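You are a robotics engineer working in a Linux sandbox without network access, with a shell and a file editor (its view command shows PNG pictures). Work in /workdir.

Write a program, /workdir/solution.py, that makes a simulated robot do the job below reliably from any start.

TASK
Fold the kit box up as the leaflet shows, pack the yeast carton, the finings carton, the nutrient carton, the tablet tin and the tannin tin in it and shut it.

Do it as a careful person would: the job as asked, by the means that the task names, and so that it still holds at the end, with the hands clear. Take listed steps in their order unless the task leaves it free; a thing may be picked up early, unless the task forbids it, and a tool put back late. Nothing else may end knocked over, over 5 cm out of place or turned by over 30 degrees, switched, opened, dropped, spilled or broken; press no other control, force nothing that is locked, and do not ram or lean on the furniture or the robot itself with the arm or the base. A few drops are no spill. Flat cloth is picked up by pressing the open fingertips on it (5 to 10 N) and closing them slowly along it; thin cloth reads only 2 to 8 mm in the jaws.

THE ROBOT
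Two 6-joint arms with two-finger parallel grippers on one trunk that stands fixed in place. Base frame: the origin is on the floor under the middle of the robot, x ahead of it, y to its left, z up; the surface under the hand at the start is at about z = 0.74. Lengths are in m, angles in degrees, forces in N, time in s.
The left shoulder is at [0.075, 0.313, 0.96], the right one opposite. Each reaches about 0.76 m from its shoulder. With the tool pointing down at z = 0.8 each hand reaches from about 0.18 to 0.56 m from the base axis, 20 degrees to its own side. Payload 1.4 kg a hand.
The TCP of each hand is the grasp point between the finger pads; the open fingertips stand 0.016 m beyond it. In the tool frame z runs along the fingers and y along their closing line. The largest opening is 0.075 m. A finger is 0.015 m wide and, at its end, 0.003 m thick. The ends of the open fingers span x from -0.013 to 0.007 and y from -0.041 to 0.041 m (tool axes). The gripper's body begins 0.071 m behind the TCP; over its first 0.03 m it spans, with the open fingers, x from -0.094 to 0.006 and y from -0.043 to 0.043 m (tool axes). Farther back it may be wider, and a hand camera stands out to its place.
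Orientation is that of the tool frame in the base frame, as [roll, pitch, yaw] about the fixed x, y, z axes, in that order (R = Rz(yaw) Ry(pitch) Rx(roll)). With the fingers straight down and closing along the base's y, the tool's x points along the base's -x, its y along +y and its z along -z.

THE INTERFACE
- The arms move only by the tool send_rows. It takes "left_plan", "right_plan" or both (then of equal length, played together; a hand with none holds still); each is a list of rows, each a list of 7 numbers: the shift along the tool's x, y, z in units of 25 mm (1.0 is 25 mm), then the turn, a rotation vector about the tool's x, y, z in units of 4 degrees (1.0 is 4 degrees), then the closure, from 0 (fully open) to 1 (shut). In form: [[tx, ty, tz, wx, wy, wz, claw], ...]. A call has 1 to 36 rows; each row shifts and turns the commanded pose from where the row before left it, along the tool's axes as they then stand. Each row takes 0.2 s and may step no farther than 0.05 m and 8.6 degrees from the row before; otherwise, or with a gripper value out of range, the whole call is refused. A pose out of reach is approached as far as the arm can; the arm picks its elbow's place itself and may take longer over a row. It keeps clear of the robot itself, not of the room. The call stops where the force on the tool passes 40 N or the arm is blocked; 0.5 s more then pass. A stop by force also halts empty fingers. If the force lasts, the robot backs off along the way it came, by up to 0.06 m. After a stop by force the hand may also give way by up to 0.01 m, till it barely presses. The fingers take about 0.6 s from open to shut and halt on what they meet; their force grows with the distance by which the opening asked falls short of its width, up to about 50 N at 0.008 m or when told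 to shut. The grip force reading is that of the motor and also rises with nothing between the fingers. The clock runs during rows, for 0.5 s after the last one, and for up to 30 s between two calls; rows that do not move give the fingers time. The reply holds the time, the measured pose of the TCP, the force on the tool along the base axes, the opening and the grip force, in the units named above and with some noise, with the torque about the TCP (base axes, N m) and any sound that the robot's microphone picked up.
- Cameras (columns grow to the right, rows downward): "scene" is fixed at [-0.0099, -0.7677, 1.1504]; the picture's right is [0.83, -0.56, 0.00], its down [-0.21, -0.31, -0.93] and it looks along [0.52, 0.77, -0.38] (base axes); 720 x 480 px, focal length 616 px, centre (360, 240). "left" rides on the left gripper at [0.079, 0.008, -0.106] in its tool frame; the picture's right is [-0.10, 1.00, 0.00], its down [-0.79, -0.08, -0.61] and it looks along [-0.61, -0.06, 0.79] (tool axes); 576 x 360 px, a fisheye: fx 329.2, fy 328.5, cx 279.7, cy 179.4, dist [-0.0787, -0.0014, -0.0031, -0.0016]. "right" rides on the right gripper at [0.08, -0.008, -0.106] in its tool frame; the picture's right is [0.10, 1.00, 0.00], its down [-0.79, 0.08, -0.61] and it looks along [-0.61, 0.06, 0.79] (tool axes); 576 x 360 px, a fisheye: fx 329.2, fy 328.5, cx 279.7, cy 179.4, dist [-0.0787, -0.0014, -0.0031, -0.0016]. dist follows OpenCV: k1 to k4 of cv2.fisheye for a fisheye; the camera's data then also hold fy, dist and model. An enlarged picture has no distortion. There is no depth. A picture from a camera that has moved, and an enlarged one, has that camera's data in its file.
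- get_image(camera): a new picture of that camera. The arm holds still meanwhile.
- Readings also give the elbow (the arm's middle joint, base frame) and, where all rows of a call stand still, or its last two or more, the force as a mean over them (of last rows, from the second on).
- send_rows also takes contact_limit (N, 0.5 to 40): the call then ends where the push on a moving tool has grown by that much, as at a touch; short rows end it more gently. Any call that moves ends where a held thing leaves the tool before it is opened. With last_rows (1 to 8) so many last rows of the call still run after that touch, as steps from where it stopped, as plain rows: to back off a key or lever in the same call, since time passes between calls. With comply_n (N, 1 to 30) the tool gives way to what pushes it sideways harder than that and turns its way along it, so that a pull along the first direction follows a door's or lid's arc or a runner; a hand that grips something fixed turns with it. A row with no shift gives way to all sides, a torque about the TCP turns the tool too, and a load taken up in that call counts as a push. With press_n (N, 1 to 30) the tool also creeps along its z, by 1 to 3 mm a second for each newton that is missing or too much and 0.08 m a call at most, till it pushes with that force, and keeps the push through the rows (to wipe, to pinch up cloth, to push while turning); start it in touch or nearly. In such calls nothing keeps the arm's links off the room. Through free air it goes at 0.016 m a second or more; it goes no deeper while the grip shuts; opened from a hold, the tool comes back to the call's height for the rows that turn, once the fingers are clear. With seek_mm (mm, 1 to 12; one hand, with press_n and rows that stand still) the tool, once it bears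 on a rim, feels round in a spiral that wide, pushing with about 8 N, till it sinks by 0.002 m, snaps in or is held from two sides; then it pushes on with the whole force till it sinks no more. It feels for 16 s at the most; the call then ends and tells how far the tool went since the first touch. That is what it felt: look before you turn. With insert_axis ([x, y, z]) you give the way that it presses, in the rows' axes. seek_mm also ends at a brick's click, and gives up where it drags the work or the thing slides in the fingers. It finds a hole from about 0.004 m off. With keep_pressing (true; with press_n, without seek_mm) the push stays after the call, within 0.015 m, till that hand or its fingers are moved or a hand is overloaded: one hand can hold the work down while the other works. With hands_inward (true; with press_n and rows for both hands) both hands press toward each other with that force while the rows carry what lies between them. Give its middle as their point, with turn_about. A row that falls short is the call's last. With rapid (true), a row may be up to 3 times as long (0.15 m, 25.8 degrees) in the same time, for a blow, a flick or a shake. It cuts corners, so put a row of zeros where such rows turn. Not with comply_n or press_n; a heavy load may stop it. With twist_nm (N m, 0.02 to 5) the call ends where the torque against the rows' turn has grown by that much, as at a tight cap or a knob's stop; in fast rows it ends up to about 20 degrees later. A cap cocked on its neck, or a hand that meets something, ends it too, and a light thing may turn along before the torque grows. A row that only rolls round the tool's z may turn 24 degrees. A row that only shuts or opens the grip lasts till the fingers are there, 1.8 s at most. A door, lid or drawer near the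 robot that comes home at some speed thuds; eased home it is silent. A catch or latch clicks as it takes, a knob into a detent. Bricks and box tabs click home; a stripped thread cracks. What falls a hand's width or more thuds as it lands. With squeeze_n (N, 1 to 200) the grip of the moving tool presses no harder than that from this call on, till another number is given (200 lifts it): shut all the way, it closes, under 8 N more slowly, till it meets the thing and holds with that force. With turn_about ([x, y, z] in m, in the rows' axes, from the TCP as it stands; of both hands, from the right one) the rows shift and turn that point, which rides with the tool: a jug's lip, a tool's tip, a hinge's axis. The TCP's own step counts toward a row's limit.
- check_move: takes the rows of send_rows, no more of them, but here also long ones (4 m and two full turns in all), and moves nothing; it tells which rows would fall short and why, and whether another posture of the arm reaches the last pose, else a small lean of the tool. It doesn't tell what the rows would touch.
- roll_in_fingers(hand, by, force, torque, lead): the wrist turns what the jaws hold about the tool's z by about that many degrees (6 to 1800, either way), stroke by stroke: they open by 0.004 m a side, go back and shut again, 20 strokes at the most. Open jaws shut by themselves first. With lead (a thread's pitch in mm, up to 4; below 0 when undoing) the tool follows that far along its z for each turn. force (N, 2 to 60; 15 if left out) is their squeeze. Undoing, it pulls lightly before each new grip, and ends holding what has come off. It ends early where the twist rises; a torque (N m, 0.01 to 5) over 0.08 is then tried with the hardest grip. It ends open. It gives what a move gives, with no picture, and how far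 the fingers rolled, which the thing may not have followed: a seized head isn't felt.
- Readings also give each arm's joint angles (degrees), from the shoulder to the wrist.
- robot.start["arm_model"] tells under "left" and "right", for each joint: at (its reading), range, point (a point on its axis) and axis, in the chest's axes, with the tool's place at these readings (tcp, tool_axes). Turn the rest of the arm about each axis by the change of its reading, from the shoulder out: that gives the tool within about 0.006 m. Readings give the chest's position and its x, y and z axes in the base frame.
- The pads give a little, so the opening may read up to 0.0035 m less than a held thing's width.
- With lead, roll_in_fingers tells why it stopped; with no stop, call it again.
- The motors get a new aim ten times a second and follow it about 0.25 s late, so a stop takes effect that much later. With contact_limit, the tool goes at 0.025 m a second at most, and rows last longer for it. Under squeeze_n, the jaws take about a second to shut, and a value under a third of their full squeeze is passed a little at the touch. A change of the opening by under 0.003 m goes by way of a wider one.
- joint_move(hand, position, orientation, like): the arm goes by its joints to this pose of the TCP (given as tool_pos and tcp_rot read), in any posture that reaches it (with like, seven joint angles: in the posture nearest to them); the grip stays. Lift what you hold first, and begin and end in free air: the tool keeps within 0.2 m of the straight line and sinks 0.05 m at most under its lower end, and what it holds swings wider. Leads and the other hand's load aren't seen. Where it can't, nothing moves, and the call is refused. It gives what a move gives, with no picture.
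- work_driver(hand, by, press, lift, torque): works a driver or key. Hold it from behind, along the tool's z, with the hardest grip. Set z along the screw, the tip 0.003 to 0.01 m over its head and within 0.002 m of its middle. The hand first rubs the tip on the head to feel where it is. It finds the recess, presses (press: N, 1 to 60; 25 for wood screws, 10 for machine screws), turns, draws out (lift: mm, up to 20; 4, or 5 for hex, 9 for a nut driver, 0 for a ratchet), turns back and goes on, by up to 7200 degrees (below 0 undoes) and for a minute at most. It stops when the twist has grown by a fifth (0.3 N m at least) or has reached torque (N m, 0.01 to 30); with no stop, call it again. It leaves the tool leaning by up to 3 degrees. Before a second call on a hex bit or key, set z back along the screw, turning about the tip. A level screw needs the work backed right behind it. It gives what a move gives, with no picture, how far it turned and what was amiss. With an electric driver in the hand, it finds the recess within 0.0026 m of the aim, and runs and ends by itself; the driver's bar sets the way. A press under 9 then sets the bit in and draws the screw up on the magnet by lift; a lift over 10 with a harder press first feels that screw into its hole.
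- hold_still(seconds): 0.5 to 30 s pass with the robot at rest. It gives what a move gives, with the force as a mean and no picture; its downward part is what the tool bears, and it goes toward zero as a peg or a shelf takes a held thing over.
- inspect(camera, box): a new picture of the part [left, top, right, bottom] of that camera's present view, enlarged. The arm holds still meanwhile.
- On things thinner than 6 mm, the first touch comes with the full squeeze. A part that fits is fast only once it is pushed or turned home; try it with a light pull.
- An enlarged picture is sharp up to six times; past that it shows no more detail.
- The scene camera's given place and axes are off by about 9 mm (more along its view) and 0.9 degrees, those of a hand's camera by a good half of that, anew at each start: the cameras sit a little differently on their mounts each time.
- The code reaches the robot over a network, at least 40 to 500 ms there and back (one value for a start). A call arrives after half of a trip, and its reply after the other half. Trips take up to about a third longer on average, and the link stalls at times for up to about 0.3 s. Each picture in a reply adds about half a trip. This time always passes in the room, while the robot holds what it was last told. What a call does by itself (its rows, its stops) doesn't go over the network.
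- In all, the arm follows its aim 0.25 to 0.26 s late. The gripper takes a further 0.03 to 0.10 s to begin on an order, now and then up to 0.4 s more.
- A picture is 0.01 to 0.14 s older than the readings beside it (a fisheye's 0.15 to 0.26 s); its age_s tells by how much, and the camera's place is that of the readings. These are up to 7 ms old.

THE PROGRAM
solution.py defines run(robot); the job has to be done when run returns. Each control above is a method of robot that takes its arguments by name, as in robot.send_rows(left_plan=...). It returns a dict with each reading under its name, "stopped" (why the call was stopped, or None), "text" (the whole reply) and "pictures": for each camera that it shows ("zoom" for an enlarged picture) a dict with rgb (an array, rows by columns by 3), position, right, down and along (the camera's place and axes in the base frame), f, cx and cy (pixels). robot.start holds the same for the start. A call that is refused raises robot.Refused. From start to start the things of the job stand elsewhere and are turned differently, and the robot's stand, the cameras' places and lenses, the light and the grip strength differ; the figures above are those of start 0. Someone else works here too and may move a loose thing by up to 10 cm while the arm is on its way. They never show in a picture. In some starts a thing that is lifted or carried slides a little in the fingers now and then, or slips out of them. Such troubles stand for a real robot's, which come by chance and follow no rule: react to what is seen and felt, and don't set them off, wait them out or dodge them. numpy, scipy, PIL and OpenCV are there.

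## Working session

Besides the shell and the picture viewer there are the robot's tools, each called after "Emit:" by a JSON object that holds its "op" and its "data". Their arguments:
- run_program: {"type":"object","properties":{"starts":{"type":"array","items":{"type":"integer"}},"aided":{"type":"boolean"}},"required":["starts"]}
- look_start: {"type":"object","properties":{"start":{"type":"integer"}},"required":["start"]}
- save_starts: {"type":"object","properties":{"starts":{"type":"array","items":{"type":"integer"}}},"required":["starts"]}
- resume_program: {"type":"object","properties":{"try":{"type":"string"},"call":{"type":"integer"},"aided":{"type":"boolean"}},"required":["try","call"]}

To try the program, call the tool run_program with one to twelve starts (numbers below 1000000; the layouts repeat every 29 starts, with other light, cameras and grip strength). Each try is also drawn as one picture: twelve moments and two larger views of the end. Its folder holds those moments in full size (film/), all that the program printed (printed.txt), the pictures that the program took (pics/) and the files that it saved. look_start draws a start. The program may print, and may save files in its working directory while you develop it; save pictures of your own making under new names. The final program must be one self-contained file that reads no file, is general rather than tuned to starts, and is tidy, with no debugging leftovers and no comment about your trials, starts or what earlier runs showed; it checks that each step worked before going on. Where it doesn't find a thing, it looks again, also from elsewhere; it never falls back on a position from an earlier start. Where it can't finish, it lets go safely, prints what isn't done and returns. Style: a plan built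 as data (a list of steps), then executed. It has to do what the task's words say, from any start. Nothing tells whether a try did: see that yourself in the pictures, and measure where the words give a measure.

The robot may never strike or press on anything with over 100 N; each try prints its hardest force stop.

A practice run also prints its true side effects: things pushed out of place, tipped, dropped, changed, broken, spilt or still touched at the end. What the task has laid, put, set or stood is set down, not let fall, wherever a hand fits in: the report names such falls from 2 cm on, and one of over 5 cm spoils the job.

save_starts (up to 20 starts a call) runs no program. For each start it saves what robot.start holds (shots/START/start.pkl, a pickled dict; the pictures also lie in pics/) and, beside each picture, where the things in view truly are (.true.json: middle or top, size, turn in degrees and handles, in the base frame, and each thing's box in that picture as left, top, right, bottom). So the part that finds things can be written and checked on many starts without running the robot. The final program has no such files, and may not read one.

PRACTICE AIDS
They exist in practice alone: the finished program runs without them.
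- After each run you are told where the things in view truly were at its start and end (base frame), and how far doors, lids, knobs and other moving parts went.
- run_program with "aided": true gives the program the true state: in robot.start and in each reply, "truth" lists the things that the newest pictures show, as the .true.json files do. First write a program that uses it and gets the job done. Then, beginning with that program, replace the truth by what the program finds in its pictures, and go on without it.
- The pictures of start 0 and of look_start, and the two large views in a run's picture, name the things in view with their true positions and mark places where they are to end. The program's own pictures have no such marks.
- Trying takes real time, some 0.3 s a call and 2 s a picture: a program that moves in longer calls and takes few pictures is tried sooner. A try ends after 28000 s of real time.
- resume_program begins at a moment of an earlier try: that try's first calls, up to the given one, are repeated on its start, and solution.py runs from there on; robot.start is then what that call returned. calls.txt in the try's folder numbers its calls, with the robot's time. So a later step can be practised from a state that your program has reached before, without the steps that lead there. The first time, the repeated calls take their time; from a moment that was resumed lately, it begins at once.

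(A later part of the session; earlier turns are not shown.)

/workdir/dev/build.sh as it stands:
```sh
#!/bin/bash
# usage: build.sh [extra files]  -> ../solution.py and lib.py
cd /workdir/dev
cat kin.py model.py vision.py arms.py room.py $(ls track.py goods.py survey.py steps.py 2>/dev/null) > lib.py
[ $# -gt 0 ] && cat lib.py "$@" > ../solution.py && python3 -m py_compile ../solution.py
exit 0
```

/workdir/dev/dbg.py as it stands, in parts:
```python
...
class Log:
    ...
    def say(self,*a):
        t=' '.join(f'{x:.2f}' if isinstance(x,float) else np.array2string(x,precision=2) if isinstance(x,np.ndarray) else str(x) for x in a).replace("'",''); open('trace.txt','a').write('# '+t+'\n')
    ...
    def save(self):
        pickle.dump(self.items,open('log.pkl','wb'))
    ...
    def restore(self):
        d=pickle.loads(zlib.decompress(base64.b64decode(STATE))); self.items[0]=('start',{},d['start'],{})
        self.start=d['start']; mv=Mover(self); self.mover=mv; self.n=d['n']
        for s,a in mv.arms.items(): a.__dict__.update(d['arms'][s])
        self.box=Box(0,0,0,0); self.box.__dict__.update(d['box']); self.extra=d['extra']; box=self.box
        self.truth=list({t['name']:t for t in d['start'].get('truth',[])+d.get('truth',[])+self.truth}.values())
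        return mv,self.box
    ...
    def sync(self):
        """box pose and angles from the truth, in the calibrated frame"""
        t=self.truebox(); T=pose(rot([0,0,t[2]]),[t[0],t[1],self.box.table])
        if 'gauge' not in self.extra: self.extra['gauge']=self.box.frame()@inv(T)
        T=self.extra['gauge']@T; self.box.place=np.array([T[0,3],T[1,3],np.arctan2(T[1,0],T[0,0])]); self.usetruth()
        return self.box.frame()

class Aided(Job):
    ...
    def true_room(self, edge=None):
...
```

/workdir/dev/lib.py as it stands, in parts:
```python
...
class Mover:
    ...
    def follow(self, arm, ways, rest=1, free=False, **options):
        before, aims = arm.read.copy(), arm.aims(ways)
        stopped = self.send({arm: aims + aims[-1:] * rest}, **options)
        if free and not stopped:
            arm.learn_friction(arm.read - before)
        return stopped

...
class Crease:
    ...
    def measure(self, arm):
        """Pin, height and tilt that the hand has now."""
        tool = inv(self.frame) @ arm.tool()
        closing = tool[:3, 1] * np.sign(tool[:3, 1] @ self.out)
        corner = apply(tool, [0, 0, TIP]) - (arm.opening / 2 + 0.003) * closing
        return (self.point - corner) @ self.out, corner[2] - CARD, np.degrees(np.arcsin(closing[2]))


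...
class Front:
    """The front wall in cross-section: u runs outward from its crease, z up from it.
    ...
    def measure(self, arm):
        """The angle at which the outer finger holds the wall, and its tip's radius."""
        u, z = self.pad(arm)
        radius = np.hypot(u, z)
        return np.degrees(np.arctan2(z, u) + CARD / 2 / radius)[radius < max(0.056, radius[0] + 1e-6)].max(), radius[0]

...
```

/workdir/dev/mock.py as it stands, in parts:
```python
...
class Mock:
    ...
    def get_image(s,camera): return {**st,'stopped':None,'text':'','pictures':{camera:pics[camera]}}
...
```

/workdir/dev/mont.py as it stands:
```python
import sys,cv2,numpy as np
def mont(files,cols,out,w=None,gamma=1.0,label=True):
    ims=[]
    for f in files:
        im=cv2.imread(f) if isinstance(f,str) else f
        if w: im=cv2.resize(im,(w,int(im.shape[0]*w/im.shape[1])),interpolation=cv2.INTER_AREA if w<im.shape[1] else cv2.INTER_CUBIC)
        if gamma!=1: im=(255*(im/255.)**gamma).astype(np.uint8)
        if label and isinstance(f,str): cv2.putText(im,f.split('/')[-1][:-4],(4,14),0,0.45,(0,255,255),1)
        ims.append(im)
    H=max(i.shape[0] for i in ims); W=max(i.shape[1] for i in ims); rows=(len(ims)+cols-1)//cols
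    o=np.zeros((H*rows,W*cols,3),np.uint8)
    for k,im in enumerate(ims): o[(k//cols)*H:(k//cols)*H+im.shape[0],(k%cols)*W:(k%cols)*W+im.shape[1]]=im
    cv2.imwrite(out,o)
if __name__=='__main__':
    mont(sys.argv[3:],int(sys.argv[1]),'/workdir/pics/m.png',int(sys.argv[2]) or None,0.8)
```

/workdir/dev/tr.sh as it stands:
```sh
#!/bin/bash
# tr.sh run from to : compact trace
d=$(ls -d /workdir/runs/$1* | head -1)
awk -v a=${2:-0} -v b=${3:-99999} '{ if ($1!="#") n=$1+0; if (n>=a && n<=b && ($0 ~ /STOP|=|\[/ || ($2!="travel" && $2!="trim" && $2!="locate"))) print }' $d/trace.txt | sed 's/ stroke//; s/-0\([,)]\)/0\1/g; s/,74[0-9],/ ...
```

```bash
cd /workdir/dev; sed -n 262,335p steps.py; cat arms.py
```

```text
            return np.max([np.min([np.max([option.rate(self.room, motions) for option in need], 0) for need in needs], 0)
                           for needs in choices], 0)
        grips = [Option(arm, [lifted(way, 0.04), way], self.box, (name,), abs(lean) / 1000)
                 for name in ('side+', 'side-') if self.box.angles[name] > 50 for arm in self.arms
                 for way, lean in [(wall_grip(self.box, name, 0.0, side, lean), lean) for side in (1, -1) for lean in (0, -30, 30)]]
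        if not grips or rate(np.eye(4)[None])[0] > 0.09 and self.room.margin(footprint(self.box)).min() > 0.015:
            return False
        motions, cost = self.motions()
        grips = [grip for grip in grips if grip.rate(self.room)[0] > -0.05]
        if not grips:
            return False
        holds = np.array([np.minimum(grip.rate(self.room, motions), grip.rate(self.room)) for grip in grips])
        chosen = np.argmax(np.minimum(rate(motions), holds.max(0) + 0.12) - cost)
        self.robot.say('arrange', rate(np.eye(4)[None]), rate(motions[[chosen]]), (apply(motions[chosen], self.box.frame()[:3, 3]) - self.box.frame()[:3, 3]) * 1000, np.degrees(rotvec(motions[chosen][:3, :3])[2]))
        if np.allclose(motions[chosen], np.eye(4)):
            return False
        self.slide(grips[np.argmax(holds[:, chosen])], motions[chosen])
        return True

    def take_wall(self, grip):
        arm, (above, way) = grip.arm, grip.ways[:2]
        self.travel(arm, above)
        self.mover.line(arm, way, 0.012, free=True)
        self.mover.trim(arm, 0.002)
        self.squeeze(arm, Way(way.tool, 0.0), 20)

    def leave_wall(self, arm, way):
        self.mover.follow(arm, [way], rest=4)
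        self.mover.line(arm, Way(way.tool @ pose(position=(0, 0, -0.05)), way.opening), free=True)

    def slide(self, grip, motion):
        arm, mover, way = grip.arm, self.mover, grip.ways[1]
        self.make_way(Option(arm, [way, Way(motion @ way.tool, 0.03)], self.box))
        self.take_wall(grip)
        start, end = Way(lifted(way, 0.003).tool, 0.0), Way(motion @ lifted(way, 0.003).tool, 0.0)
        mover.follow(arm, [start] + between(start, end, 0.01, 3), rest=2)
        mover.trim(arm, 0.003, 1)
        self.leave_wall(arm, Way(motion @ way.tool, 0.03))
        self.box.set_frame(motion @ self.box.frame())
        self.locate(arm)

    # ---- folding a flap with one hand
    def flap_options(self, name):
        options = []
        for arm, along, side, lean in itertools.product(self.arms, FLAPS[name][1], (1, -1), (49, 42, 35)):
            c = Crease(self.box, name, along, side)
            ways = [c.way(0, 0.06, lift=0.045), c.way(-6, 0.06), c.way(lean + 2, 0.045), c.way(lean, 0.003)]
            if self.folded(name) > 66:
                c.pin = 0.04
                ways[2:] = [c.way(lean + 2, 0.045), c.way(lean, 0.015)]
            touch = (name, 'top', 'inner', 'front ear+', 'front ear-') if name == 'inner' else (name,)
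            options.append(Option(arm, ways, self.box, touch, (49 - lean) / 140 + abs(along - FLAPS[name][1][0]) / 3, crease=c, lean=lean))
        return options

    def squeeze(self, arm, way, force):
        self.mover.follow(arm, [way], rest=6, squeeze_n=force)

    def stroke(self, arm, name, crease, lean, attempt):
        """Grip a flap between its edge and its crease, and lean the hand toward the parent panel."""
        mover, length, rest = self.mover, FLAPS[name][0], self.folded(name)
        flat, reach = rest < 20, length * np.cos(np.radians(rest))
        crease.frame, crease.level, crease.pin = self.box.frame(), 0.0, 0.009
        wide = reach + crease.pin + 0.008 + min(rest, 30) / 10000
        mover.line(arm, crease.way(-2.8, wide, lift=0.007), 0.006, free=True)
        mover.trim(arm)
        mover.follow(arm, [crease.way(-2.8, wide, lift=0.003), crease.way(-2.8, wide, lift=0.001)]
                     + [crease.way(-2.8, wide, force, 0.4) for force in (3, 3, 6, 12)])
        press, share = (21, 0.45) if flat else (14, 0.7)
        crease.pin, crease.level, tilt = crease.measure(arm)
        arm.rebase(crease.way(tilt, wide))
        mover.follow(arm, [crease.way(tilt, wide, press, share)])
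        crease.pin, ask = 0.003, reach - 0.007 if rest < 25 else reach - 0.01
        self.squeeze(arm, crease.way(tilt, reach - 0.002, press, share, pull=2 * flat, ask=ask), 20)
        while flat and arm.opening > reach + 0.001 and share > 0.2:


# ---------------------------------------------------------------- arms
TIP = 0.016            # the fingertips' ends lie this far beyond the TCP
FULL_OPENING = 0.075
MOST_LEAD = 0.115      # an aim farther than this from the hand counts as a blocked arm
FLEX = np.radians([0.02, 0.055, 0.03, 0.25, 0.2, 0.0])      # what the joints give, unseen by the motors, for each N m
LINK_MASS = (0.0, 1.2, 0.9, 0.45, 0.4, 0.8)


def read_pose(reply, side):
    rotation = Rotation.from_euler('xyz', reply[side + '_tcp_rot'], degrees=True).as_matrix()
    return pose(rotation, reply[side + '_tool_pos'])


def read_camera(picture):
    axes = np.array([picture['right'], picture['down'], picture['along']], float).T
    return pose(Rotation.from_matrix(axes).as_matrix(), picture['position'])


def hand(tip, along, camera_side):
    """Tool pose with the fingertips' middle at tip, fingers pointing along, camera toward camera_side."""
    z = unit(along)
    x = unit(np.asarray(camera_side, float) - z * np.dot(camera_side, z))
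    return pose(np.array([x, np.cross(z, x), z]).T, np.asarray(tip, float) - TIP * z)


class Way:
    """One row's goal: true tool pose, opening, and the force (base axes) to bear with at a point of the tool."""

    def __init__(self, tool, opening, force=(0, 0, 0), at=(0, 0, TIP)):
        self.tool, self.opening, self.force, self.at = tool, opening, np.array(force, float), np.array(at, float)


class Arm:
    """One arm with its errors: motor readings, joint friction and the camera's seat."""

    def __init__(self, side, start):
        self.side = side
        self.chain = Chain(start['arm_model'][side], pose(np.array(start['chest axes']).T, start['chest position']))
        self.read = self.chain.zero.copy()
        self.aim = self.read.copy()
        self.lean = np.zeros(6)          # the way each joint last moved
        self.friction = np.radians([[0.4, 1.25, 0.75, 1.1, 1.0, 0.75], [0.45, 1.3, 1.4, 1.0, 0.85, 0.85]])
        self.softness = 1 / np.array([80.0, 80.0, 80.0, 10.0, 10.0, 10.0])
        self.bearing = np.zeros(6)       # how far the aim lies beyond the goal, to bear on something
        self.errors = np.zeros(24)       # joint offsets, sag, play, camera shift, camera turn
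        self.seat = inv(read_pose(start, side)) @ read_camera(start['pictures'][side])
        self.mask = None
        self.take(start)
        self.goal = self.read.copy()
        self.asked = self.opening

    def take(self, reply):
        if self.side + '_tool_pos' not in reply:
            return
        seed = np.radians(reply[self.side + '_joint angles'])[self.chain.used]
        self.read = self.chain.solve(read_pose(reply, self.side), seed, -0.1)[0]
        self.opening = reply[self.side + '_opening']
        self.force = np.array(reply.get(self.side + '_mean force', reply[self.side + '_ft_force']))

    def gravity(self, q):
        tool, points, axes = self.chain.frames(q)
        centres = [points[1], (points[1] + points[2]) / 2, (points[2] + points[3]) / 2, points[4], points[5],
                   apply(tool, [-0.04, 0, -0.09])]
        levers = np.array(centres)[None] - points[:, None]
        moments = np.cross(levers, [0, 0, -9.81]) * (np.triu(np.ones((6, 6))) * LINK_MASS)[..., None]
        return np.einsum('jk,jk->j', axes, moments.sum(1))

    def state(self):
        return self.read.copy(), self.gravity(self.read) - (0, 6.5, 4.8, 0, 0, 0), self.lean.copy()

    @staticmethod
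    def correction(state, errors):
        _, load, lean = state
        return errors[:6] + errors[6:12] * load + errors[12:18] * lean

    def mount(self, errors=None):
        errors = self.errors if errors is None else errors
        return pose(self.seat[:3, :3] @ rot(errors[21:24]), self.seat[:3, 3] + errors[18:21])

    def joints(self, state=None, errors=None):
        if state is None:
            return self.joints(self.state()) - self.flex()
        return state[0] + self.correction(state, self.errors if errors is None else errors)

    def flex(self):
        return FLEX * (self.aim - self.read - self.drag()) / self.softness

    def tool(self, state=None, errors=None):
        return self.chain.forward(self.joints(state, errors))

    def camera(self, state=None, errors=None):
        return self.tool(state, errors) @ self.mount(errors)

    def goal_joints(self):
        return self.joints((self.goal, *self.state()[1:]))

    def solve(self, tool, seed=None, margin=0.03):
        """True joint angles for a true tool pose, and how far they miss it."""
        offset = self.errors[:6]
        chain = self.chain
        low, high = chain.low, chain.high
        chain.low, chain.high = low + offset, high + offset
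        out = chain.solve(tool, self.joints() if seed is None else seed, margin)
        chain.low, chain.high = low, high
        return out

    def drag(self):
        return np.where(self.lean > 0, self.friction[0], self.friction[1]) * self.lean

    def aims(self, ways):
        """Motor aims that take the true tool along the ways, friction and contact force allowed for."""
        q, out = self.goal_joints(), []
        for way in ways:
            q, _ = self.solve(way.tool, q)
            load = self.gravity(q) - (0, 6.5, 4.8, 0, 0, 0)
            step = q - self.correction((q, load, self.lean), self.errors) - self.goal
            self.lean = np.clip(self.lean + step / np.radians(0.12), -1, 1)
            self.goal = q - self.correction((q, load, self.lean), self.errors)
            tool, jac = self.chain.jacobian(q)
            torque = jac.T @ np.r_[way.force, np.cross(tool[:3, :3] @ way.at, way.force)]
            self.bearing = (self.softness + FLEX) * torque
            self.bearing *= min(1.0, MOST_LEAD / (np.linalg.norm(jac[:3] @ (self.bearing + self.drag())) + 1e-9))
            out.append((self.goal + self.drag() + self.bearing, way.opening))
        return out

    def rebase(self, way):
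        """Take this way as the present goal; the joints rest, so their friction is as it was."""
        lean = self.lean
        self.aims([way])
        self.lean = lean

    def row(self, aim, opening):
        step = inv(self.chain.forward(self.aim)) @ self.chain.forward(aim)
        self.aim, self.asked = aim, opening
        closure = float(np.clip(1 - opening / FULL_OPENING, 0, 1))
        return [*map(float, step[:3, 3] / 0.025), *map(float, np.degrees(rotvec(step[:3, :3])) / 4), closure]

    def learn_friction(self, moved):
        """After a move in free air: how far each joint that moved stayed behind its aim."""
        for j in np.flatnonzero((np.abs(moved) > np.radians(0.3)) & (moved * self.lean > 0) & (np.abs(self.lean) > 0.99)):
            lag = np.clip((self.aim[j] - self.read[j]) * self.lean[j], 0, np.radians(2.6))
            self.friction[int(self.lean[j] < 0), j] += 0.7 * (lag - self.friction[int(self.lean[j] < 0), j])


def between(a, b, step=0.02, angle=5.0):
    """Ways from a (left out) to b."""
    distance, turned = gap(a.tool, b.tool)
    count = max(1, int(np.ceil(max(distance / step, turned / angle, abs(a.opening - b.opening) / 0.02))))
    shift = pose(position=(0, 0, TIP))
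    return [Way(blend(a.tool @ shift, b.tool @ shift, s) @ inv(shift), a.opening + (b.opening - a.opening) * s,
                a.force + (b.force - a.force) * s, a.at + (b.at - a.at) * s)
            for s in np.arange(1, count + 1) / count]


class Mover:
    """Sends rows to the robot and keeps the arms' state."""

    def __init__(self, robot):
        self.robot = robot
        self.arms = {side: Arm(side, robot.start) for side in ('left', 'right')}
        self.heard = ''

    @staticmethod
    def short_steps(steps):
        """Split steps, each {arm: (motor aim, opening)}, so that no row is too long."""
        out, last = [], {arm: arm.aim for arm in steps[0]}
        for step in steps:
            gaps = [gap(arm.chain.forward(last[arm]), arm.chain.forward(aim)) for arm, (aim, _) in step.items()]
            parts = max(1, int(np.ceil(np.max(np.array(gaps) / (0.044, 7.8)))))
            out += [{arm: (last[arm] + (aim - last[arm]) * share, opening) for arm, (aim, opening) in step.items()}
                    for share in np.arange(1, parts + 1) / parts]
            last = {arm: aim for arm, (aim, _) in step.items()}
        return out

    def send(self, aims, carrying=False, **options):
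        """aims: {arm: [(motor aim, opening)]}.  Returns why the robot stopped, or None.

        Card that yields to the jaws is reported as a lost hold; unless something is carried, the rows then go on.
        """
        count = max(len(v) for v in aims.values())
        steps = self.short_steps([{arm: v[min(k, len(v) - 1)] for arm, v in aims.items()} for k in range(count)])
        idle = {arm: (arm.aim, arm.asked) for arm in self.arms.values() if arm not in aims}
        self.heard, lapses = '', 0
        while steps:
            reply = self.robot.send_rows(**{arm.side + '_plan': [arm.row(*step[arm]) for step in steps[:36]] for arm in steps[0]}, **options)
            self.heard += ' '.join(line for line in reply['text'].split('\n') if 'click' in line)
            for arm in self.arms.values():
                arm.take(reply)
            trouble = reply['stopped'] or ('out of reach' if 'out of reach' in reply['text'] else None)
            if not trouble:
                steps = steps[36:]
            elif 'left the tool' in trouble and not carrying and lapses < 4:
                row, lapses = int(re.search(r'row (\d+)', trouble + ' row 1').group(1)), lapses + 1
                for arm in self.arms.values():
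                    arm.aim = arm.read.copy()
                steps = self.short_steps([{**idle, **step} for step in steps[row - 1:] + steps[-1:]])
            else:
                for arm in self.arms.values() if 'now the measured one' in trouble else aims:
                    self.reseat(arm, reply)
                return trouble
        return None

    def reseat(self, arm, reply):
        """After a move was cut short, make the arm's present pose its aim again."""
        side = arm.side
        arm.aim, arm.goal = arm.read.copy(), arm.read.copy()
        arm.lean, arm.bearing = np.zeros((2, 6))
        if 'commanded pose is now the measured one' in (reply['stopped'] or ''):
            return
        try:
            arm.take(self.robot.joint_move(hand=side, position=reply[side + '_tool_pos'],
                                           orientation=reply[side + '_tcp_rot'], like=reply[side + '_joint angles']))
        except self.robot.Refused as refusal:
            print('refused', refusal)

    def follow(self, arm, ways, rest=1, free=False, **options):
        before, aims = arm.read.copy(), arm.aims(ways)
        stopped = self.send({arm: aims + aims[-1:] * rest}, **options)
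        if free and not stopped:
            arm.learn_friction(arm.read - before)
        return stopped

    def here(self, arm):
        return Way(arm.chain.forward(arm.goal_joints()), arm.asked)

    def line(self, arm, way, step=0.02, angle=5.0, **options):
        return self.follow(arm, between(self.here(arm), way, step, angle), **options)

    def swing(self, arm, q, opening):
        """Free move by the joints to true joint angles q."""
        start = arm.goal_joints()
        distance, turned = gap(arm.chain.forward(start), arm.chain.forward(q))
        count = int(max(np.abs(q - start).max() / np.radians(6), distance / 0.03, turned / 7)) + 1
        shares = np.r_[np.arange(1, count) / count, 1 - 0.35 / count, 1.0]
        return self.follow(arm, [Way(arm.chain.forward(start + (q - start) * s), opening) for s in shares], free=True)

    def trim(self, arm, within=0.001, rounds=2):
        """Nudge the joints that rest off their goal, till the fingertips are where they were sent."""
        for _ in range(rounds):
            miss, before = arm.goal - arm.read, arm.read.copy()
            _, jac = arm.chain.jacobian(arm.read)
            if np.linalg.norm(jac[:3] @ miss) < within and np.abs(miss).max() < np.radians(0.7):
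                return
            off = np.abs(miss) * np.maximum(np.linalg.norm(jac[:3], axis=0), 0.08) > within / 2
            onward = off & (miss * arm.lean > 0) & (np.abs(arm.lean) > 0.99)
            arm.lean = np.where(off, np.sign(miss), arm.lean)
            aim = np.where(onward, arm.aim + miss, np.where(off, arm.goal + 0.9 * arm.drag(), arm.aim))
            self.send({arm: [(aim, arm.asked)] * 2})
            arm.learn_friction((arm.read - before) * off * 3)
```

```bash
cd /workdir/dev; cat kin.py model.py; python3 mont.py 2 700 ../runs/049_start12/pics/489_right.png ../runs/049_start12/pics/491_right.png
```

```text
import itertools
import re

import cv2
import numpy as np
from scipy.ndimage import gaussian_filter1d, minimum_filter1d
from scipy.optimize import least_squares
from scipy.spatial import cKDTree
from scipy.spatial.transform import Rotation


# ---------------------------------------------------------------- geometry
UP = np.array([0.0, 0.0, 1.0])


def unit(v):
    v = np.asarray(v, float)
    return v / np.linalg.norm(v)


def skew(v):
    return np.array([[0, -v[2], v[1]], [v[2], 0, -v[0]], [-v[1], v[0], 0]])


def rot(vec):
    """Rotation matrix of a rotation vector (radians)."""
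    angle = float(np.sqrt(vec[0] ** 2 + vec[1] ** 2 + vec[2] ** 2))
    if angle < 1e-12:
        return np.eye(3)
    k = skew(np.asarray(vec) / angle)
    return np.eye(3) + np.sin(angle) * k + (1 - np.cos(angle)) * (k @ k)


def rotvec(matrix):
    return Rotation.from_matrix(matrix).as_rotvec()


def turn(axis, degrees):
    return rot(unit(axis) * np.radians(degrees))


def pose(rotation=np.eye(3), position=(0, 0, 0)):
    out = np.eye(4)
    out[:3, :3] = rotation
    out[:3, 3] = position
    return out


def inv(frame):
    return pose(frame[:3, :3].T, -frame[:3, :3].T @ frame[:3, 3])


def apply(frame, points):
    return np.asarray(points, float) @ frame[:3, :3].T + frame[:3, 3]


def about(point, axis, degrees):
    """Motion that turns about a line."""
    rotation = turn(axis, degrees)
    return pose(rotation, np.asarray(point, float) - rotation @ np.asarray(point, float))


def blend(a, b, share):
    step = rotvec(a[:3, :3].T @ b[:3, :3])
    return pose(a[:3, :3] @ rot(step * share), a[:3, 3] + (b[:3, 3] - a[:3, 3]) * share)


def gap(a, b):
    """Distance (m) and angle (degrees) between two poses."""
    return np.linalg.norm(a[:3, 3] - b[:3, 3]), np.degrees(np.linalg.norm(rotvec(a[:3, :3].T @ b[:3, :3])))


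SQUARE = np.radians([0, 0, 90, 0, 90, 0])       # upper arm upright, forearm and hand straight ahead


class Chain:
    """Kinematics of one arm, in the base frame; joint angles in radians."""

    def __init__(self, model, chest):
        used = [i for i, axis in enumerate(model['axis']) if np.any(axis)]
        self.used = used
        self.zero = np.radians(model['at'])[used]
        self.low, self.high = np.radians(model['range'])[used].T
        self.points = apply(chest, np.array(model['point'])[used])
        self.axes = np.array([unit(model['axis'][i]) for i in used]) @ chest[:3, :3].T
        axes = Rotation.from_matrix(np.array(model['tool_axes']).T).as_matrix()
        self.tool = chest @ pose(axes, model['tcp'])
        self.square = self.frames(SQUARE)

    def frames(self, q):
        """The tool's pose, and each joint's point and axis."""
        rotation, shift = np.eye(3), np.zeros(3)
        points, axes = np.empty((6, 3)), np.empty((6, 3))
        for i in range(6):
            points[i] = rotation @ self.points[i] + shift
            axes[i] = rotation @ self.axes[i]
            rotation = rot(axes[i] * (q[i] - self.zero[i])) @ rotation
            shift = points[i] - rotation @ self.points[i]
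        return pose(rotation, shift) @ self.tool, points, axes

    def forward(self, q):
        return self.frames(q)[0]

    def jacobian(self, q):
        tool, points, axes = self.frames(q)
        return tool, np.vstack([np.cross(axes, tool[:3, 3] - points).T, axes.T])

    def inverse(self, tools):
        """Elbow-up postures for many tool poses: joint angles, reach to spare (m), and the joints' places."""
        tool, points, axes = self.square
        wrist = tools[:, :3, :3] @ apply(inv(tool), [*points[4, :2], points[5, 2]]) + tools[:, :3, 3]
        yaw = np.arctan2(*(wrist - points[0])[:, 1::-1].T)
        radial = np.stack([np.cos(yaw), np.sin(yaw), 0 * yaw], 1)
        turned = np.stack([radial, np.cross(UP, radial), UP + 0 * radial], 1) @ tools[:, :3, :3] @ tool[:3, :3].T
        pitch = np.arctan2(-turned[:, 2, 0], turned[:, 0, 0])
        link = wrist - (points[4, 0] - points[3, 0]) * (np.cos(pitch)[:, None] * radial - np.sin(pitch)[:, None] * UP)
        shoulder = points[0] + (points[1, 0] - points[0, 0]) * radial + (points[1, 2] - points[0, 2]) * UP
        upper, fore = np.linalg.norm(points[2] - points[1]), np.linalg.norm(points[3] - points[2])
        far = np.linalg.norm(link - shoulder, axis=1)
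        bend = np.arccos(np.clip((far ** 2 - upper ** 2 - fore ** 2) / (2 * upper * fore), -1, 1))
        lean = (np.arctan2(((link - shoulder) * radial).sum(1), (link - shoulder)[:, 2])
                - np.arctan2(fore * np.sin(bend), upper + fore * np.cos(bend)))
        bend += np.arctan2(*(points[3] - points[2])[::-2])
        q = np.stack([yaw * axes[0, 2], lean, bend, pitch - lean - bend + np.pi / 2,
                      np.pi / 2 + np.arcsin(np.clip(turned[:, 1, 0], -1, 1)) * axes[4, 2],
                      np.arctan2(-turned[:, 1, 2], turned[:, 1, 1]) * axes[5, 0]], 1)
        elbow = shoulder + upper * (np.sin(lean)[:, None] * radial + np.cos(lean)[:, None] * UP)
        return q, upper + fore - far, np.stack([shoulder, elbow, link, wrist], 1)

    def solve(self, target, seed, margin=0.0, rounds=30):
        """Joint angles nearest to the target, and how far they miss it (m)."""
        low, high = self.low + margin, self.high - margin
        q = np.clip(seed, low, high)
        weight = np.array([1, 1, 1, 0.15, 0.15, 0.15])
        best = (q, np.inf)
        for _ in range(rounds):
            tool, jac = self.jacobian(q)
            miss = weight * np.r_[target[:3, 3] - tool[:3, 3], rotvec(target[:3, :3] @ tool[:3, :3].T)]
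            size = np.linalg.norm(miss)
            if size < best[1]:
                best = (q, size)
            if size < 2e-5:
                break
            jac = jac * weight[:, None]
            for _ in range(2):
                step = np.linalg.solve(jac.T @ jac + (1e-5 + 0.02 * size) * np.eye(6), jac.T @ miss)
                jac = jac * ~((q <= low) & (step < 0) | (q >= high) & (step > 0))
            if np.abs(step).max() < 1e-5:
                break
            q = np.clip(q + step * min(1.0, 0.4 / np.abs(step).max()), low, high)
        return best


# ---------------------------------------------------------------- the box blank
# Box frame: origin under the middle of the floor panel, x across to a side wall,
# y from the front wall to the lid, z up.  Lengths in m, fold angles in degrees.
CARD = 0.003
SIDE_X, END_Y, EAR_Y, WALL = 0.1015, 0.0815, 0.0785, 0.049
TOP_Y, INNER_Y, INNER_END = -0.1305, -0.137, -0.1848
LID_Y, FLAP_Y, FLAP_END, WING_X = 0.1305, 0.2835, 0.3235, 0.097
SIDE_END, WING_END = 0.150, 0.137


def mirrored(half):
    return half + [(-x, y) for x, y in half[::-1]]


def make_panels():
    """name: (parent, a point of the crease, direction away from the crease, outline)."""
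    panels = {
        'floor': (None, None, None, mirrored([(SIDE_X, END_Y), (SIDE_X, -END_Y)])),
        'front': ('floor', (0, -END_Y), (0, -1), mirrored([(0.103, -END_Y), (0.103, TOP_Y)])),
        'top': ('front', (0, TOP_Y), (0, -1), mirrored([(0.099, TOP_Y), (0.099, INNER_Y)])),
        'inner': ('top', (0, INNER_Y), (0, -1), mirrored([
            (0.099, INNER_Y), (0.096, INNER_END), (0.073, INNER_END), (0.071, -0.1875),
            (0.040, -0.1875), (0.038, INNER_END)])),
        'back': ('floor', (0, END_Y), (0, 1), mirrored([(SIDE_X, LID_Y), (SIDE_X, END_Y)])),
        'lid': ('back', (0, LID_Y), (0, 1), mirrored([(WING_X, FLAP_Y), (WING_X, LID_Y)])),
        'flap': ('lid', (0, FLAP_Y), (0, 1), mirrored([(0.0795, FLAP_END), (0.0905, FLAP_Y)])),
    }
    for s, tag in ((1, '+'), (-1, '-')):
        def own(points):
            return [(s * x, y) for x, y in points][::s]
        panels['side' + tag] = ('floor', (s * SIDE_X, 0), (s, 0), own([
            (SIDE_X, EAR_Y), (SIDE_END, EAR_Y), (SIDE_END, -EAR_Y), (SIDE_X, -EAR_Y)]))
        panels['front ear' + tag] = ('side' + tag, (s * 0.126, -EAR_Y), (0, -1), own([
            (0.1045, -EAR_Y), (0.148, -EAR_Y), (0.148, -0.119), (0.138, -0.1385), (0.1045, -0.1385)]))
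        panels['back ear' + tag] = ('side' + tag, (s * 0.126, EAR_Y), (0, 1), own([
            (0.1045, 0.134), (0.138, 0.134), (0.148, 0.115), (0.148, EAR_Y), (0.1045, EAR_Y)]))
        panels['wing' + tag] = ('lid', (s * WING_X, 0.2), (s, 0), own([
            (WING_X, 0.2765), (WING_END, 0.2612), (WING_END, 0.183), (0.1275, 0.165),
            (0.1165, 0.1485), (0.104, 0.1375), (WING_X, 0.1365)]))
    return panels


PANELS = make_panels()
HINGES = [name for name in PANELS if name != 'floor']


def crease(name):
    """A point and the axis of a panel's crease, on the flat blank."""
    _, point, outward, _ = PANELS[name]
    return np.array([*point, CARD / 2]), np.cross([*outward, 0.0], UP)


def panel_frames(angles):
    """Where each panel of the flat blank has gone, in the box frame."""
    frames = {'floor': np.eye(4)}
    for name in HINGES:
        frames[name] = frames[PANELS[name][0]] @ about(*crease(name), angles[name])
    return frames


class Box:
    """What is known of the box: its place on the table and its fold angles."""

    def __init__(self, x, y, yaw, table):
        self.place = np.array([x, y, yaw], float)
        self.table = table
        self.angles = dict.fromkeys(HINGES, 0.0)

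    def frame(self, place=None):
        x, y, yaw = self.place if place is None else place
        return pose(rot([0, 0, yaw]), [x, y, self.table])

    def set_frame(self, frame):
        self.place = np.array([frame[0, 3], frame[1, 3], np.arctan2(frame[1, 0], frame[0, 0])])

    def panel(self, name, **angles):
        return self.frame() @ panel_frames({**self.angles, **angles})[name]
```

View /workdir/pics/m.png

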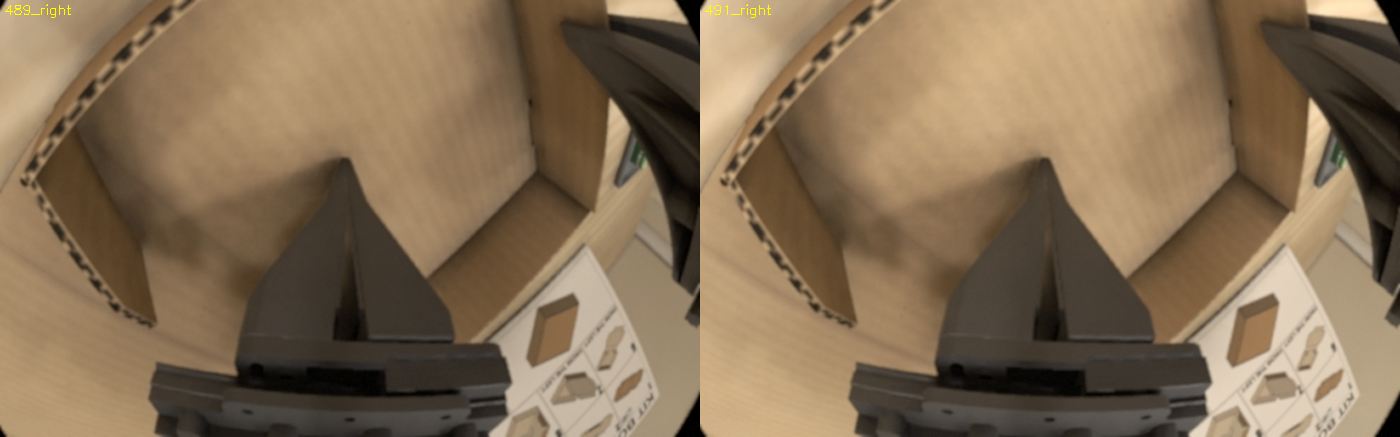

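```bash
cd /workdir/dev; cat dbg.py | head -110
```

```text
import numpy as np, pickle, time, base64, zlib, sys
np.set_printoptions(precision=1,suppress=True,linewidth=200)
SHORT={'left side':'side-','right side':'side+','left front ear':'front ear-','right front ear':'front ear+','left back ear':'back ear-','right back ear':'back ear+','front wall':'front','wall top':'top','inner wall':'inner','back wall':'back','lid':'lid','lid flap':'flap','left lid wing':'wing-','right lid wing':'wing+'}
class Log:
    def __init__(self, robot):
        self.r=robot; self.start=robot.start; self.Refused=robot.Refused; self.items=[]; self.note={}; self.extra={}; self.mover=None; self.box=None; self.shown={}
        self.items.append(('start',{},self.strip(robot.start),{})); self.truth=robot.start.get('truth',[]); self.n=0; self.last=robot.start
    def strip(self,r):
        o={k:v for k,v in r.items() if k!='pictures'}
        o['pictures']={c:{k:v for k,v in p.items() if k!='rgb'} for c,p in r.get('pictures',{}).items()}
        return o
    def __getattr__(self,n):
        f=getattr(self.r,n)
        def g(**kw):
            r=f(**kw); self.n+=1
            note=dict(self.note)
            if self.mover: note['arms']={s:dict(aim=a.aim.copy(),goal=a.goal.copy(),lean=a.lean.copy(),errors=a.errors.copy(),state=a.state(),camera=a.camera(),tool=a.tool(),opening=a.opening) for s,a in self.mover.arms.items()}
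            if self.box: note['box']=(self.box.place.copy(),self.box.table,dict(self.box.angles))
            self.items.append((n,kw,self.strip(r),note))
            if 'truth' in r: self.truth=list({t['name']:t for t in self.truth+r['truth']}.values())
            if n=='send_rows': self.last=r
            self.trace(n,kw,r)
            if r.get('stopped') and 'left the tool' not in r['stopped']: print('  STOP',self.n,r['stopped'].split(';')[0].replace('(the readings are from after the stop)','').replace('stopped in ',''))
            return r
        return g
    def trace(self,n,kw,r):
        f=sys._getframe(2); names=[]
        while f and len(names)<2:
            if f.f_code.co_name not in ('send','follow','line','g','<lambda>','<listcomp>','swing'): names.append(f.f_code.co_name)
            f=f.f_back
        t=f"{self.n} {names[0][:9]}"
        if n not in ('send_rows',): t+=' '+n
        if self.mover and self.box and self.truth and 'gauge' in self.extra:
            b=self.truebox(); T=self.extra['gauge']@pose(rot([0,0,b[2]]),[b[0],b[1],self.box.table])
            for s,a in self.mover.arms.items():
                if s+'_plan' in kw:
                    a.take(r); tl=inv(T)@a.tool(); p=apply(tl,[0,0,TIP])*1000; g=apply(inv(T)@self.mover.here(a).tool,[0,0,TIP])*1000; F=a.force@T[:3,:3]
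                    t+=f" {s[0].upper()}({p[0]:.0f},{p[1]:.0f},{p[2]:.0f}) m({p[0]-g[0]:.0f},{p[1]-g[1]:.0f},{p[2]-g[2]:.0f}) z({np.degrees(np.arcsin(tl[0,2])):.0f},{np.degrees(np.arcsin(tl[1,2])):.0f}) F({F[0]:.0f},{F[1]:.0f},{F[2]:.0f}) o{a.opening*1000:.1f} g{r[s+'_finger_force']:.0f}"
        if self.truth:
            now=self.true(); old=self.shown
            for k in list(now)+[k for k in old if k not in now]:
                v=now.get(k,0); o=old.get(k,0)
                if (k=='box' and (o==0 or np.abs(np.array(v)-o).max()>1.1)) or (k!='box' and abs(v-o)>1.4):
                    t+=' '+k.replace('front ear','fe').replace('back ear','be')+'='+(f'{v:.0f}' if k!='box' else ','.join(f'{c:.0f}' for c in v)); old[k]=v
            self.shown=old
        for l in r.get('text','').split('\n'):
            if any(w in l for w in ('sound','hear','click','thud')): t+=' ['+l[:60]+']'
        if r.get('stopped'): t+=' STOP '+r['stopped'][11:50]
        open('trace.txt','a').write(t+'\n')
    def say(self,*a):
        t=' '.join(f'{x:.2f}' if isinstance(x,float) else np.array2string(x,precision=2) if isinstance(x,np.ndarray) else str(x) for x in a).replace("'",''); open('trace.txt','a').write('# '+t+'\n')
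    def true(self):
        o={}
        for t in self.truth:
            if t['name']=='kit box': o['box']=(*[round(c*1000) for c in t['centre']],t['yaw'],t['tilt'])
            elif t['name'][8:] in SHORT and abs(t['now'])>0.25: o[SHORT[t['name'][8:]]]=round(t['now'],1)
        return o
    def save(self):
        pickle.dump(self.items,open('log.pkl','wb'))
    def checkpoint(self,name,quiet=False,**extra):
        self.extra.update(extra)
        d=dict(arms={s:{k:v for k,v in a.__dict__.items() if k!='chain'} for s,a in self.mover.arms.items()},box=dict(self.box.__dict__),n=self.n,truth=self.truth,extra={**getattr(self,'extra',{}),**extra},start={k:v for k,v in self.items[0][2].items()})
        pickle.dump(d,open(f'ck_{name}.pkl','wb'))
        if not quiet: print('CHECKPOINT',name,'call',self.n)
    def restore(self):
        d=pickle.loads(zlib.decompress(base64.b64decode(STATE))); self.items[0]=('start',{},d['start'],{})
        self.start=d['start']; mv=Mover(self); self.mover=mv; self.n=d['n']
        for s,a in mv.arms.items(): a.__dict__.update(d['arms'][s])
        self.box=Box(0,0,0,0); self.box.__dict__.update(d['box']); self.extra=d['extra']; box=self.box
        self.truth=list({t['name']:t for t in d['start'].get('truth',[])+d.get('truth',[])+self.truth}.values())
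        return mv,self.box
    def zoom(self,centre,half=0.09):
        p=self.items[0][2]['pictures']['scene']; c=apply(inv(read_camera(p)),centre); u,v=project(p,c); h=p['f']*half/c[2]
        return self.inspect(camera='scene',box=[int(max(0,u-1.5*h)),int(max(0,v-h)),int(min(720,u+1.5*h)),int(min(480,v+h))])
    def usetruth(self):
        for t in self.truth:
            if t['name'][8:] in SHORT: self.box.angles[SHORT[t['name'][8:]]]=t['now']
    def rep(self,tag,side='right'):
        a=self.mover.arms[side]; t=apply(inv(self.box.frame())@a.tool(),[0,0,TIP]); g=apply(inv(self.box.frame())@self.mover.here(a).tool,[0,0,TIP])
        print(self.n,tag,'tip',t*1000,'miss',(t-g)*1000,'F',a.force@self.box.frame()[:3,:3],'o',round(a.opening*1000,1),self.last.get(side+'_finger_force'),str(self.true()).replace("'",''),[l for l in self.last.get('text','').split('\n') if 'sound' in l or 'hear' in l or 'click' in l] or '')
    def ang(self,name):
        return [t['now'] for t in self.truth if SHORT.get(t['name'][8:])==name][0] if any(SHORT.get(t['name'][8:])==name for t in self.truth) else 0.0
    def truebox(self):
        t=[t for t in self.truth if t['name']=='kit box'][0]; return np.array([*t['centre'][:2],np.radians(t['yaw'])])
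    def sync(self):
        """box pose and angles from the truth, in the calibrated frame"""
        t=self.truebox(); T=pose(rot([0,0,t[2]]),[t[0],t[1],self.box.table])
        if 'gauge' not in self.extra: self.extra['gauge']=self.box.frame()@inv(T)
        T=self.extra['gauge']@T; self.box.place=np.array([T[0,3],T[1,3],np.arctan2(T[1,0],T[0,0])]); self.usetruth()
        return self.box.frame()

class Aided(Job):
    def locate(self, arm=None):
        if arm is not None: self.robot.get_image(camera=arm.side)
        self.robot.sync()
        if arm is not None: self.robot.checkpoint(str(self.robot.n),quiet=True)
    def true_room(self, edge=None):
        from scipy.ndimage import distance_transform_edt
        T={t['name']:t for t in self.robot.truth}; G=self.robot.extra['gauge']; P=np.dstack([GRID,np.full(GRID.shape[:2],.74)])
        free=GRID[...,0]>edge
        goods=[t for n,t in T.items() if 'carton' in n or ' tin' in n]; yaw=np.radians(goods[0]['yaw']); R=rot([0,0,yaw]); C=np.array([t['centre'] for t in goods])@R; c=(C.min(0)+C.max(0))/2@R.T
        self.room.things['tray']=Slab(G@pose(R,[c[0],c[1],.74]),[-.1,-.115,0],[.1,.115,.028])
        if 'kit box leaflet' in T:
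            l=T['kit box leaflet']; F=G@pose(rot([0,0,np.radians(l['yaw']+90)]),[*l['centre'][:2],.74])
            self.room.things['foot']=Slab(F,[-.1,-.23,0],[.1,.23,.01]); self.room.things['leaflet']=Slab(F@pose(turn([0,1,0],35),[-.095,0,0]),[0,-.23,0],[.01,.23,.32])
        for s in self.room.things.values(): free&=s.distance(P)>0.001
        self.room.free=distance_transform_edt(free)*CELL
```

```bash
cd /workdir/dev; cat > exp26.py <<'E'
def run(robot):
    robot=Log(robot); mv,box=robot.restore(); job=Aided(robot,mv,box); job.true_room(.19); robot.sync()
    w=job.left; front=Front(box,0.020,1)
    def way(h,lean,o,out,press,ask=None):
        return front.way((0.0015+(0.049-h)*np.tan(np.radians(-lean)),h),lean,o,(out,-press),ask=ask)
    h=front.measure(w)[1]
    mv.follow(w,[way(h,0,0.018,0,5)],rest=4,squeeze_n=15)
    mv.follow(w,[way(h+(0.009-h)*s,-9*s,0.018,2,8) for s in (.25,.5,.75,1)],rest=3)
    for sq,out,press in ((12,6,8),(16,10,8),(22,13,10),(30,13,18)):
        if mv.heard: break
        s=mv.follow(w,[way(0.009,-9,0.017,out,press,ask=0.0)],rest=6,squeeze_n=sq)
        robot.say('est',*front.measure(w))
        if s: break
    print(robot.last['text'])
    robot.get_image(camera='right')
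    h=front.measure(w)[1]
    mv.follow(w,[way(h,-4,0.012,0,0,ask=0.0)],rest=2)
    mv.follow(w,[front.way((0.010,h),0,0.026)],rest=4)
    robot.get_image(camera='right')
    robot.save()
E
./build.sh dbg.py state.py exp26.py; python3 mock.py runs/047_start12 422 2>&1 | tail -3
```

```text
mock calls 8
```

Emit:
{"op": "resume_program", "data": {"try": "047_start12", "call": 422, "aided": true}}

```text
start 12: the program ran to its end; ended at 947 s after 11 calls; force stops 1, the hardest at 40 N; side effects: kit box front is still touched; kit box inner is still touched; picture: runs/050_start12/film.png
truly, at the start (base frame, m): kit box middle [0.392, -0.08, 0.741], turned 173.0 degrees; yeast carton middle [0.502, 0.306, 0.754], turned -12.0 degrees; kit box inside top [0.392, -0.082, 0.743], turned 173.0 degrees; finings carton middle [0.528, 0.227, 0.755], turned -12.0 degrees; nutrient carton middle [0.472, 0.165, 0.755], turned -12.0 degrees; tablet tin middle [0.594, 0.287, 0.755], turned -12.0 degrees; tannin tin middle [0.564, 0.146, 0.755], turned -12.0 degrees; kit box right side middle [0.267, -0.064, 0.741], turned to 0.0 degrees (shut 90.0, open 0.0); kit box right front ear middle [0.281, 0.042, 0.741], turned to -0.0 degrees (shut 90.0, open 0.0); kit box right back ear middle [0.254, -0.169, 0.741], turned to 0.0 degrees (shut 90.0, open 0.0); kit box front wall middle [0.406, 0.025, 0.741], turned to -0.0 degrees (shut 90.0, open 0.0); kit box wall top middle [0.409, 0.053, 0.741], turned to -0.0 degrees (shut 90.0, open 0.0); kit box inner wall middle [0.413, 0.08, 0.741], turned to -0.0 degrees (shut 90.0, open 0.0); kit box back wall middle [0.379, -0.186, 0.741], turned to -0.0 degrees (shut 90.0, open 0.0); kit box right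 lid wing middle [0.251, -0.274, 0.741], turned to 0.0 degrees (shut 90.0, open 0.0); kit box left side middle [0.518, -0.096, 0.741], turned to 0.0 degrees (shut 90.0, open 0.0)
truly, at the end (base frame, m): kit box middle [0.369, -0.178, 0.742], turned -166.0 degrees; yeast carton middle [0.502, 0.306, 0.754], turned -12.0 degrees; kit box inside top [0.369, -0.18, 0.743], turned -166.0 degrees; finings carton middle [0.528, 0.227, 0.755], turned -12.0 degrees; nutrient carton middle [0.472, 0.165, 0.755], turned -12.0 degrees; tablet tin middle [0.594, 0.287, 0.755], turned -12.0 degrees; tannin tin middle [0.564, 0.146, 0.755], turned -12.0 degrees; kit box inner wall middle [0.353, -0.114, 0.775], turned to 112.8 degrees (shut 90.0, open 0.0); kit box front wall middle [0.349, -0.098, 0.766], turned to 88.7 degrees (shut 90.0, open 0.0); kit box wall top middle [0.35, -0.1, 0.793], turned to 38.1 degrees (shut 90.0, open 0.0); kit box right front ear middle [0.279, -0.12, 0.767], turned to 89.5 degrees (shut 90.0, open 0.0); kit box back wall middle [0.395, -0.281, 0.742], turned to 0.0 degrees (shut 90.0, open 0.0); kit box right back ear middle [0.315, -0.282, 0.767], turned to 68.6 degrees (shut 90.0, open 0.0); kit box left back ear middle [0.464, -0.243, 0.767], turned to 73.9 degrees (shut 90.0, open 0.0); kit box right side middle [0.269, -0.203, 0.766], turned to 87.4 degrees (shut 90.0, open 0.0); kit box left side middle [0.469, -0.153, 0.766], turned to 87.4 degrees (shut 90.0, open 0.0)
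truly, parts that move: kit box right side turns from 90 (shut) to 0 (open) degrees: 0 at the start, 0 to 87.8 on the way, 87.4 at the end; kit box right front ear turns from 90 (shut) to 0 (open) degrees: -0 at the start, -0 to 90 on the way, 89.5 at the end; kit box right back ear turns from 90 (shut) to 0 (open) degrees: 0 at the start, 0 to 68.6 on the way, 68.6 at the end; kit box front wall turns from 90 (shut) to 0 (open) degrees: -0 at the start, -0 to 90.6 on the way, 88.7 at the end; kit box wall top turns from 90 (shut) to 0 (open) degrees: -0 at the start, -0 to 57.6 on the way, 38.1 at the end; kit box inner wall turns from 90 (shut) to 0 (open) degrees: -0 at the start, -0 to 123.6 on the way, 112.8 at the end; kit box back wall turns from 90 (shut) to 0 (open) degrees: -0 at the start, -0 to 1.9 on the way, 0 at the end; kit box right lid wing turns from 90 (shut) to 0 (open) degrees: 0 at the start, 0 to 0 on the way, 0 at the end
  STOP 423 row 2 (left hand): the force on the tool passed its limit at 40 N 
clock: 940.0
left_tool_pos: [0.3305, -0.1086, 0.7627]
left_tcp_rot: [172.9, 0.5, -163.4]
left_ft_force: [-0.6, -0.8, 6.3]
left_torque: [-0.71, -0.05, 0.09]
left_opening: 0.0184
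left_finger_force: 11.7
left_joint angles: [52.7, 79.2, 0.0, 26.3, 80.9, 93.0, 69.5]
left_elbow: [0.2302, 0.0797, 1.0088]
left hand out of reach, approached as far as the arm can: row 1 (row 1: joint 4 at its end (1 is at the shoulder); short by 0.029 m and 8.0 degrees)
right_tool_pos: [0.3674, -0.2341, 0.7559]
right_tcp_rot: [150.0, 1.4, 160.0]
right_ft_force: [-1.3, 0.1, 0.1]
right_torque: [-0.01, 0.0, 0.0]
right_opening: 0.0
right_finger_force: 45.5
right_joint angles: [-4.8, 32.8, 0.0, 126.6, 10.7, 61.5, 17.4]
right_elbow: [0.2226, -0.3146, 1.1846]
left joints allow a turn about the tool's z of: [0.0, -40.0]
chest position: [-0.0001, 0.0001, 0.9599]
chest axes: [[1.0, 0.0, 0.0], [0.0, 1.0, 0.0], [0.0, 0.0, 1.0]]
stops so far: 4, the hardest at 40 N
```

```bash
cd /workdir/dev; ./tr.sh 050 0 9999 260
```

```text
423 run L(20,-75,3) m(0,-1,-34) z(-1,-1) F(0,2,5) o17.6 g0 box=375,-196,-166,0 side+=88 fe+=90 be+=69 front=91 top=51 inner=123 side-=88 be-=74 fe-=90 STOP row 2 (left hand): the force on the too
424 run L(15,-69,8) m(-7,13,0) z(-1,-1) F(0,4,1) o21.2 g1 box=375,-194,-166,0 top=45 inner=121 STOP row 3 (left hand): the held thing left 
425 run L(14,-68,8) m(-7,12,-1) z(-1,-2) F(-1,4,4) o19.4 g6 R(10,32,5) m(0,-1,1) z(-16,-25) F(0,0,0) o0.0 g45 box=374,-192,-166,0 top=42 inner=123 STOP row 3 (left hand): the held thing left 
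426 run L(16,-71,4) m(-5,9,-4) z(-1,-4) F(0,0,9) o18.6 g6 R(10,32,5) m(0,-1,1) z(-16,-25) F(0,0,0) o0.0 g45 top=44
427 run L(15,-72,6) m(-4,-4,-3) z(-1,-6) F(-1,3,8) o18.4 g12 box=369,-181,-166,0 top=46
# est 77.41 0.02
428 run L(14,-71,6) m(-5,-3,-3) z(-1,-6) F(1,1,6) o18.4 g12
429 reseat joint_move top=49
# est 78.88 0.02
430 run get_image top=51
431 run L(17,-74,8) m(-1,-8,-8) z(0,-6) F(-1,1,-2) o9.5 g12 box=370,-184,-166,2 top=58 inner=122 back=2
432 run L(17,-69,8) m(-1,-7,-8) z(1,-1) F(-1,3,-1) o24.5 g4 box=369,-180,-166,0 top=40 inner=119 back=0
433 run get_image
```

```bash
cd /workdir/dev; for r in 037 038 039 040 041 042 043; do echo == $r; grep -n -A16 -m1 "^# top" ../runs/${r}_*/trace.txt | cut -c1-150; done
```

```text
== 037
== 038
== 039
158:# top right 49 [0.05] [   0.  -130.5    0. ] [1. 0. 0.]
159-296 travel L(83,-686,175) m(-1,5,-5) z(0,0) F(-3,-1,0) o0.1 g0
160-297 travel R(-4,-155,56) m(-4,-2,6) z(-1,-0) F(3,2,1) o60.0 g0
161-298 travel R(-0,-153,46) m(-1,1,-2) z(-0,1) F(1,1,0) o60.0 g0
162-299 locate get_image
163-300 stroke R(-7,-161,10) m(-7,-1,2) z(-1,2) F(2,2,1) o71.5 g0
164-301 trim R(-4,-162,8) m(-4,-2,-0) z(-1,3) F(3,3,1) o71.5 g0
165-302 trim R(0,-159,6) m(0,1,-0) z(-0,3) F(-3,-1,-1) o71.5 g0
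166-303 stroke R(-1,-160,0) m(-1,0,-1) z(-0,3) F(2,4,16) o70.7 g0
167-304 stroke R(-0,-159,-0) m(-1,1,-10) z(-0,3) F(2,3,13) o70.9 g0
168-305 squeeze R(0,-156,-1) m(-1,-3,-8) z(-0,3) F(0,-4,16) o53.6 g15 box=380,-192,742,179,0
169-306 stroke R(-0,-149,20) m(-0,5,-10) z(-0,-47) F(1,-1,10) o46.5 g0 box=379,-200,741,179,0 inner=12 side-=72 fe-=136
170-307 stroke R(-0,-155,15) m(-1,-0,-5) z(-0,-27) F(2,0,4) o47.2 g0 side-=69 fe-=92
171-308 stroke R(0,-167,56) m(-0,-3,-1) z(-1,-0) F(3,2,-0) o70.1 g0 box=379,-203,742,179,0 fe-=75
172-309 locate get_image
173-# {box: (379, -203, 742, 179.0, 0), side+: 77.4, front ear+: 73.1, back ear+: 74.3, top: 0.4, inner: 11.8, side-: 69.0, wing-: 1.1, back ear-: 77.
174-# arrange [-0.13] [0.14] [-20.  30.   0.] 10.00
== 040
== 041
== 042
== 043
```

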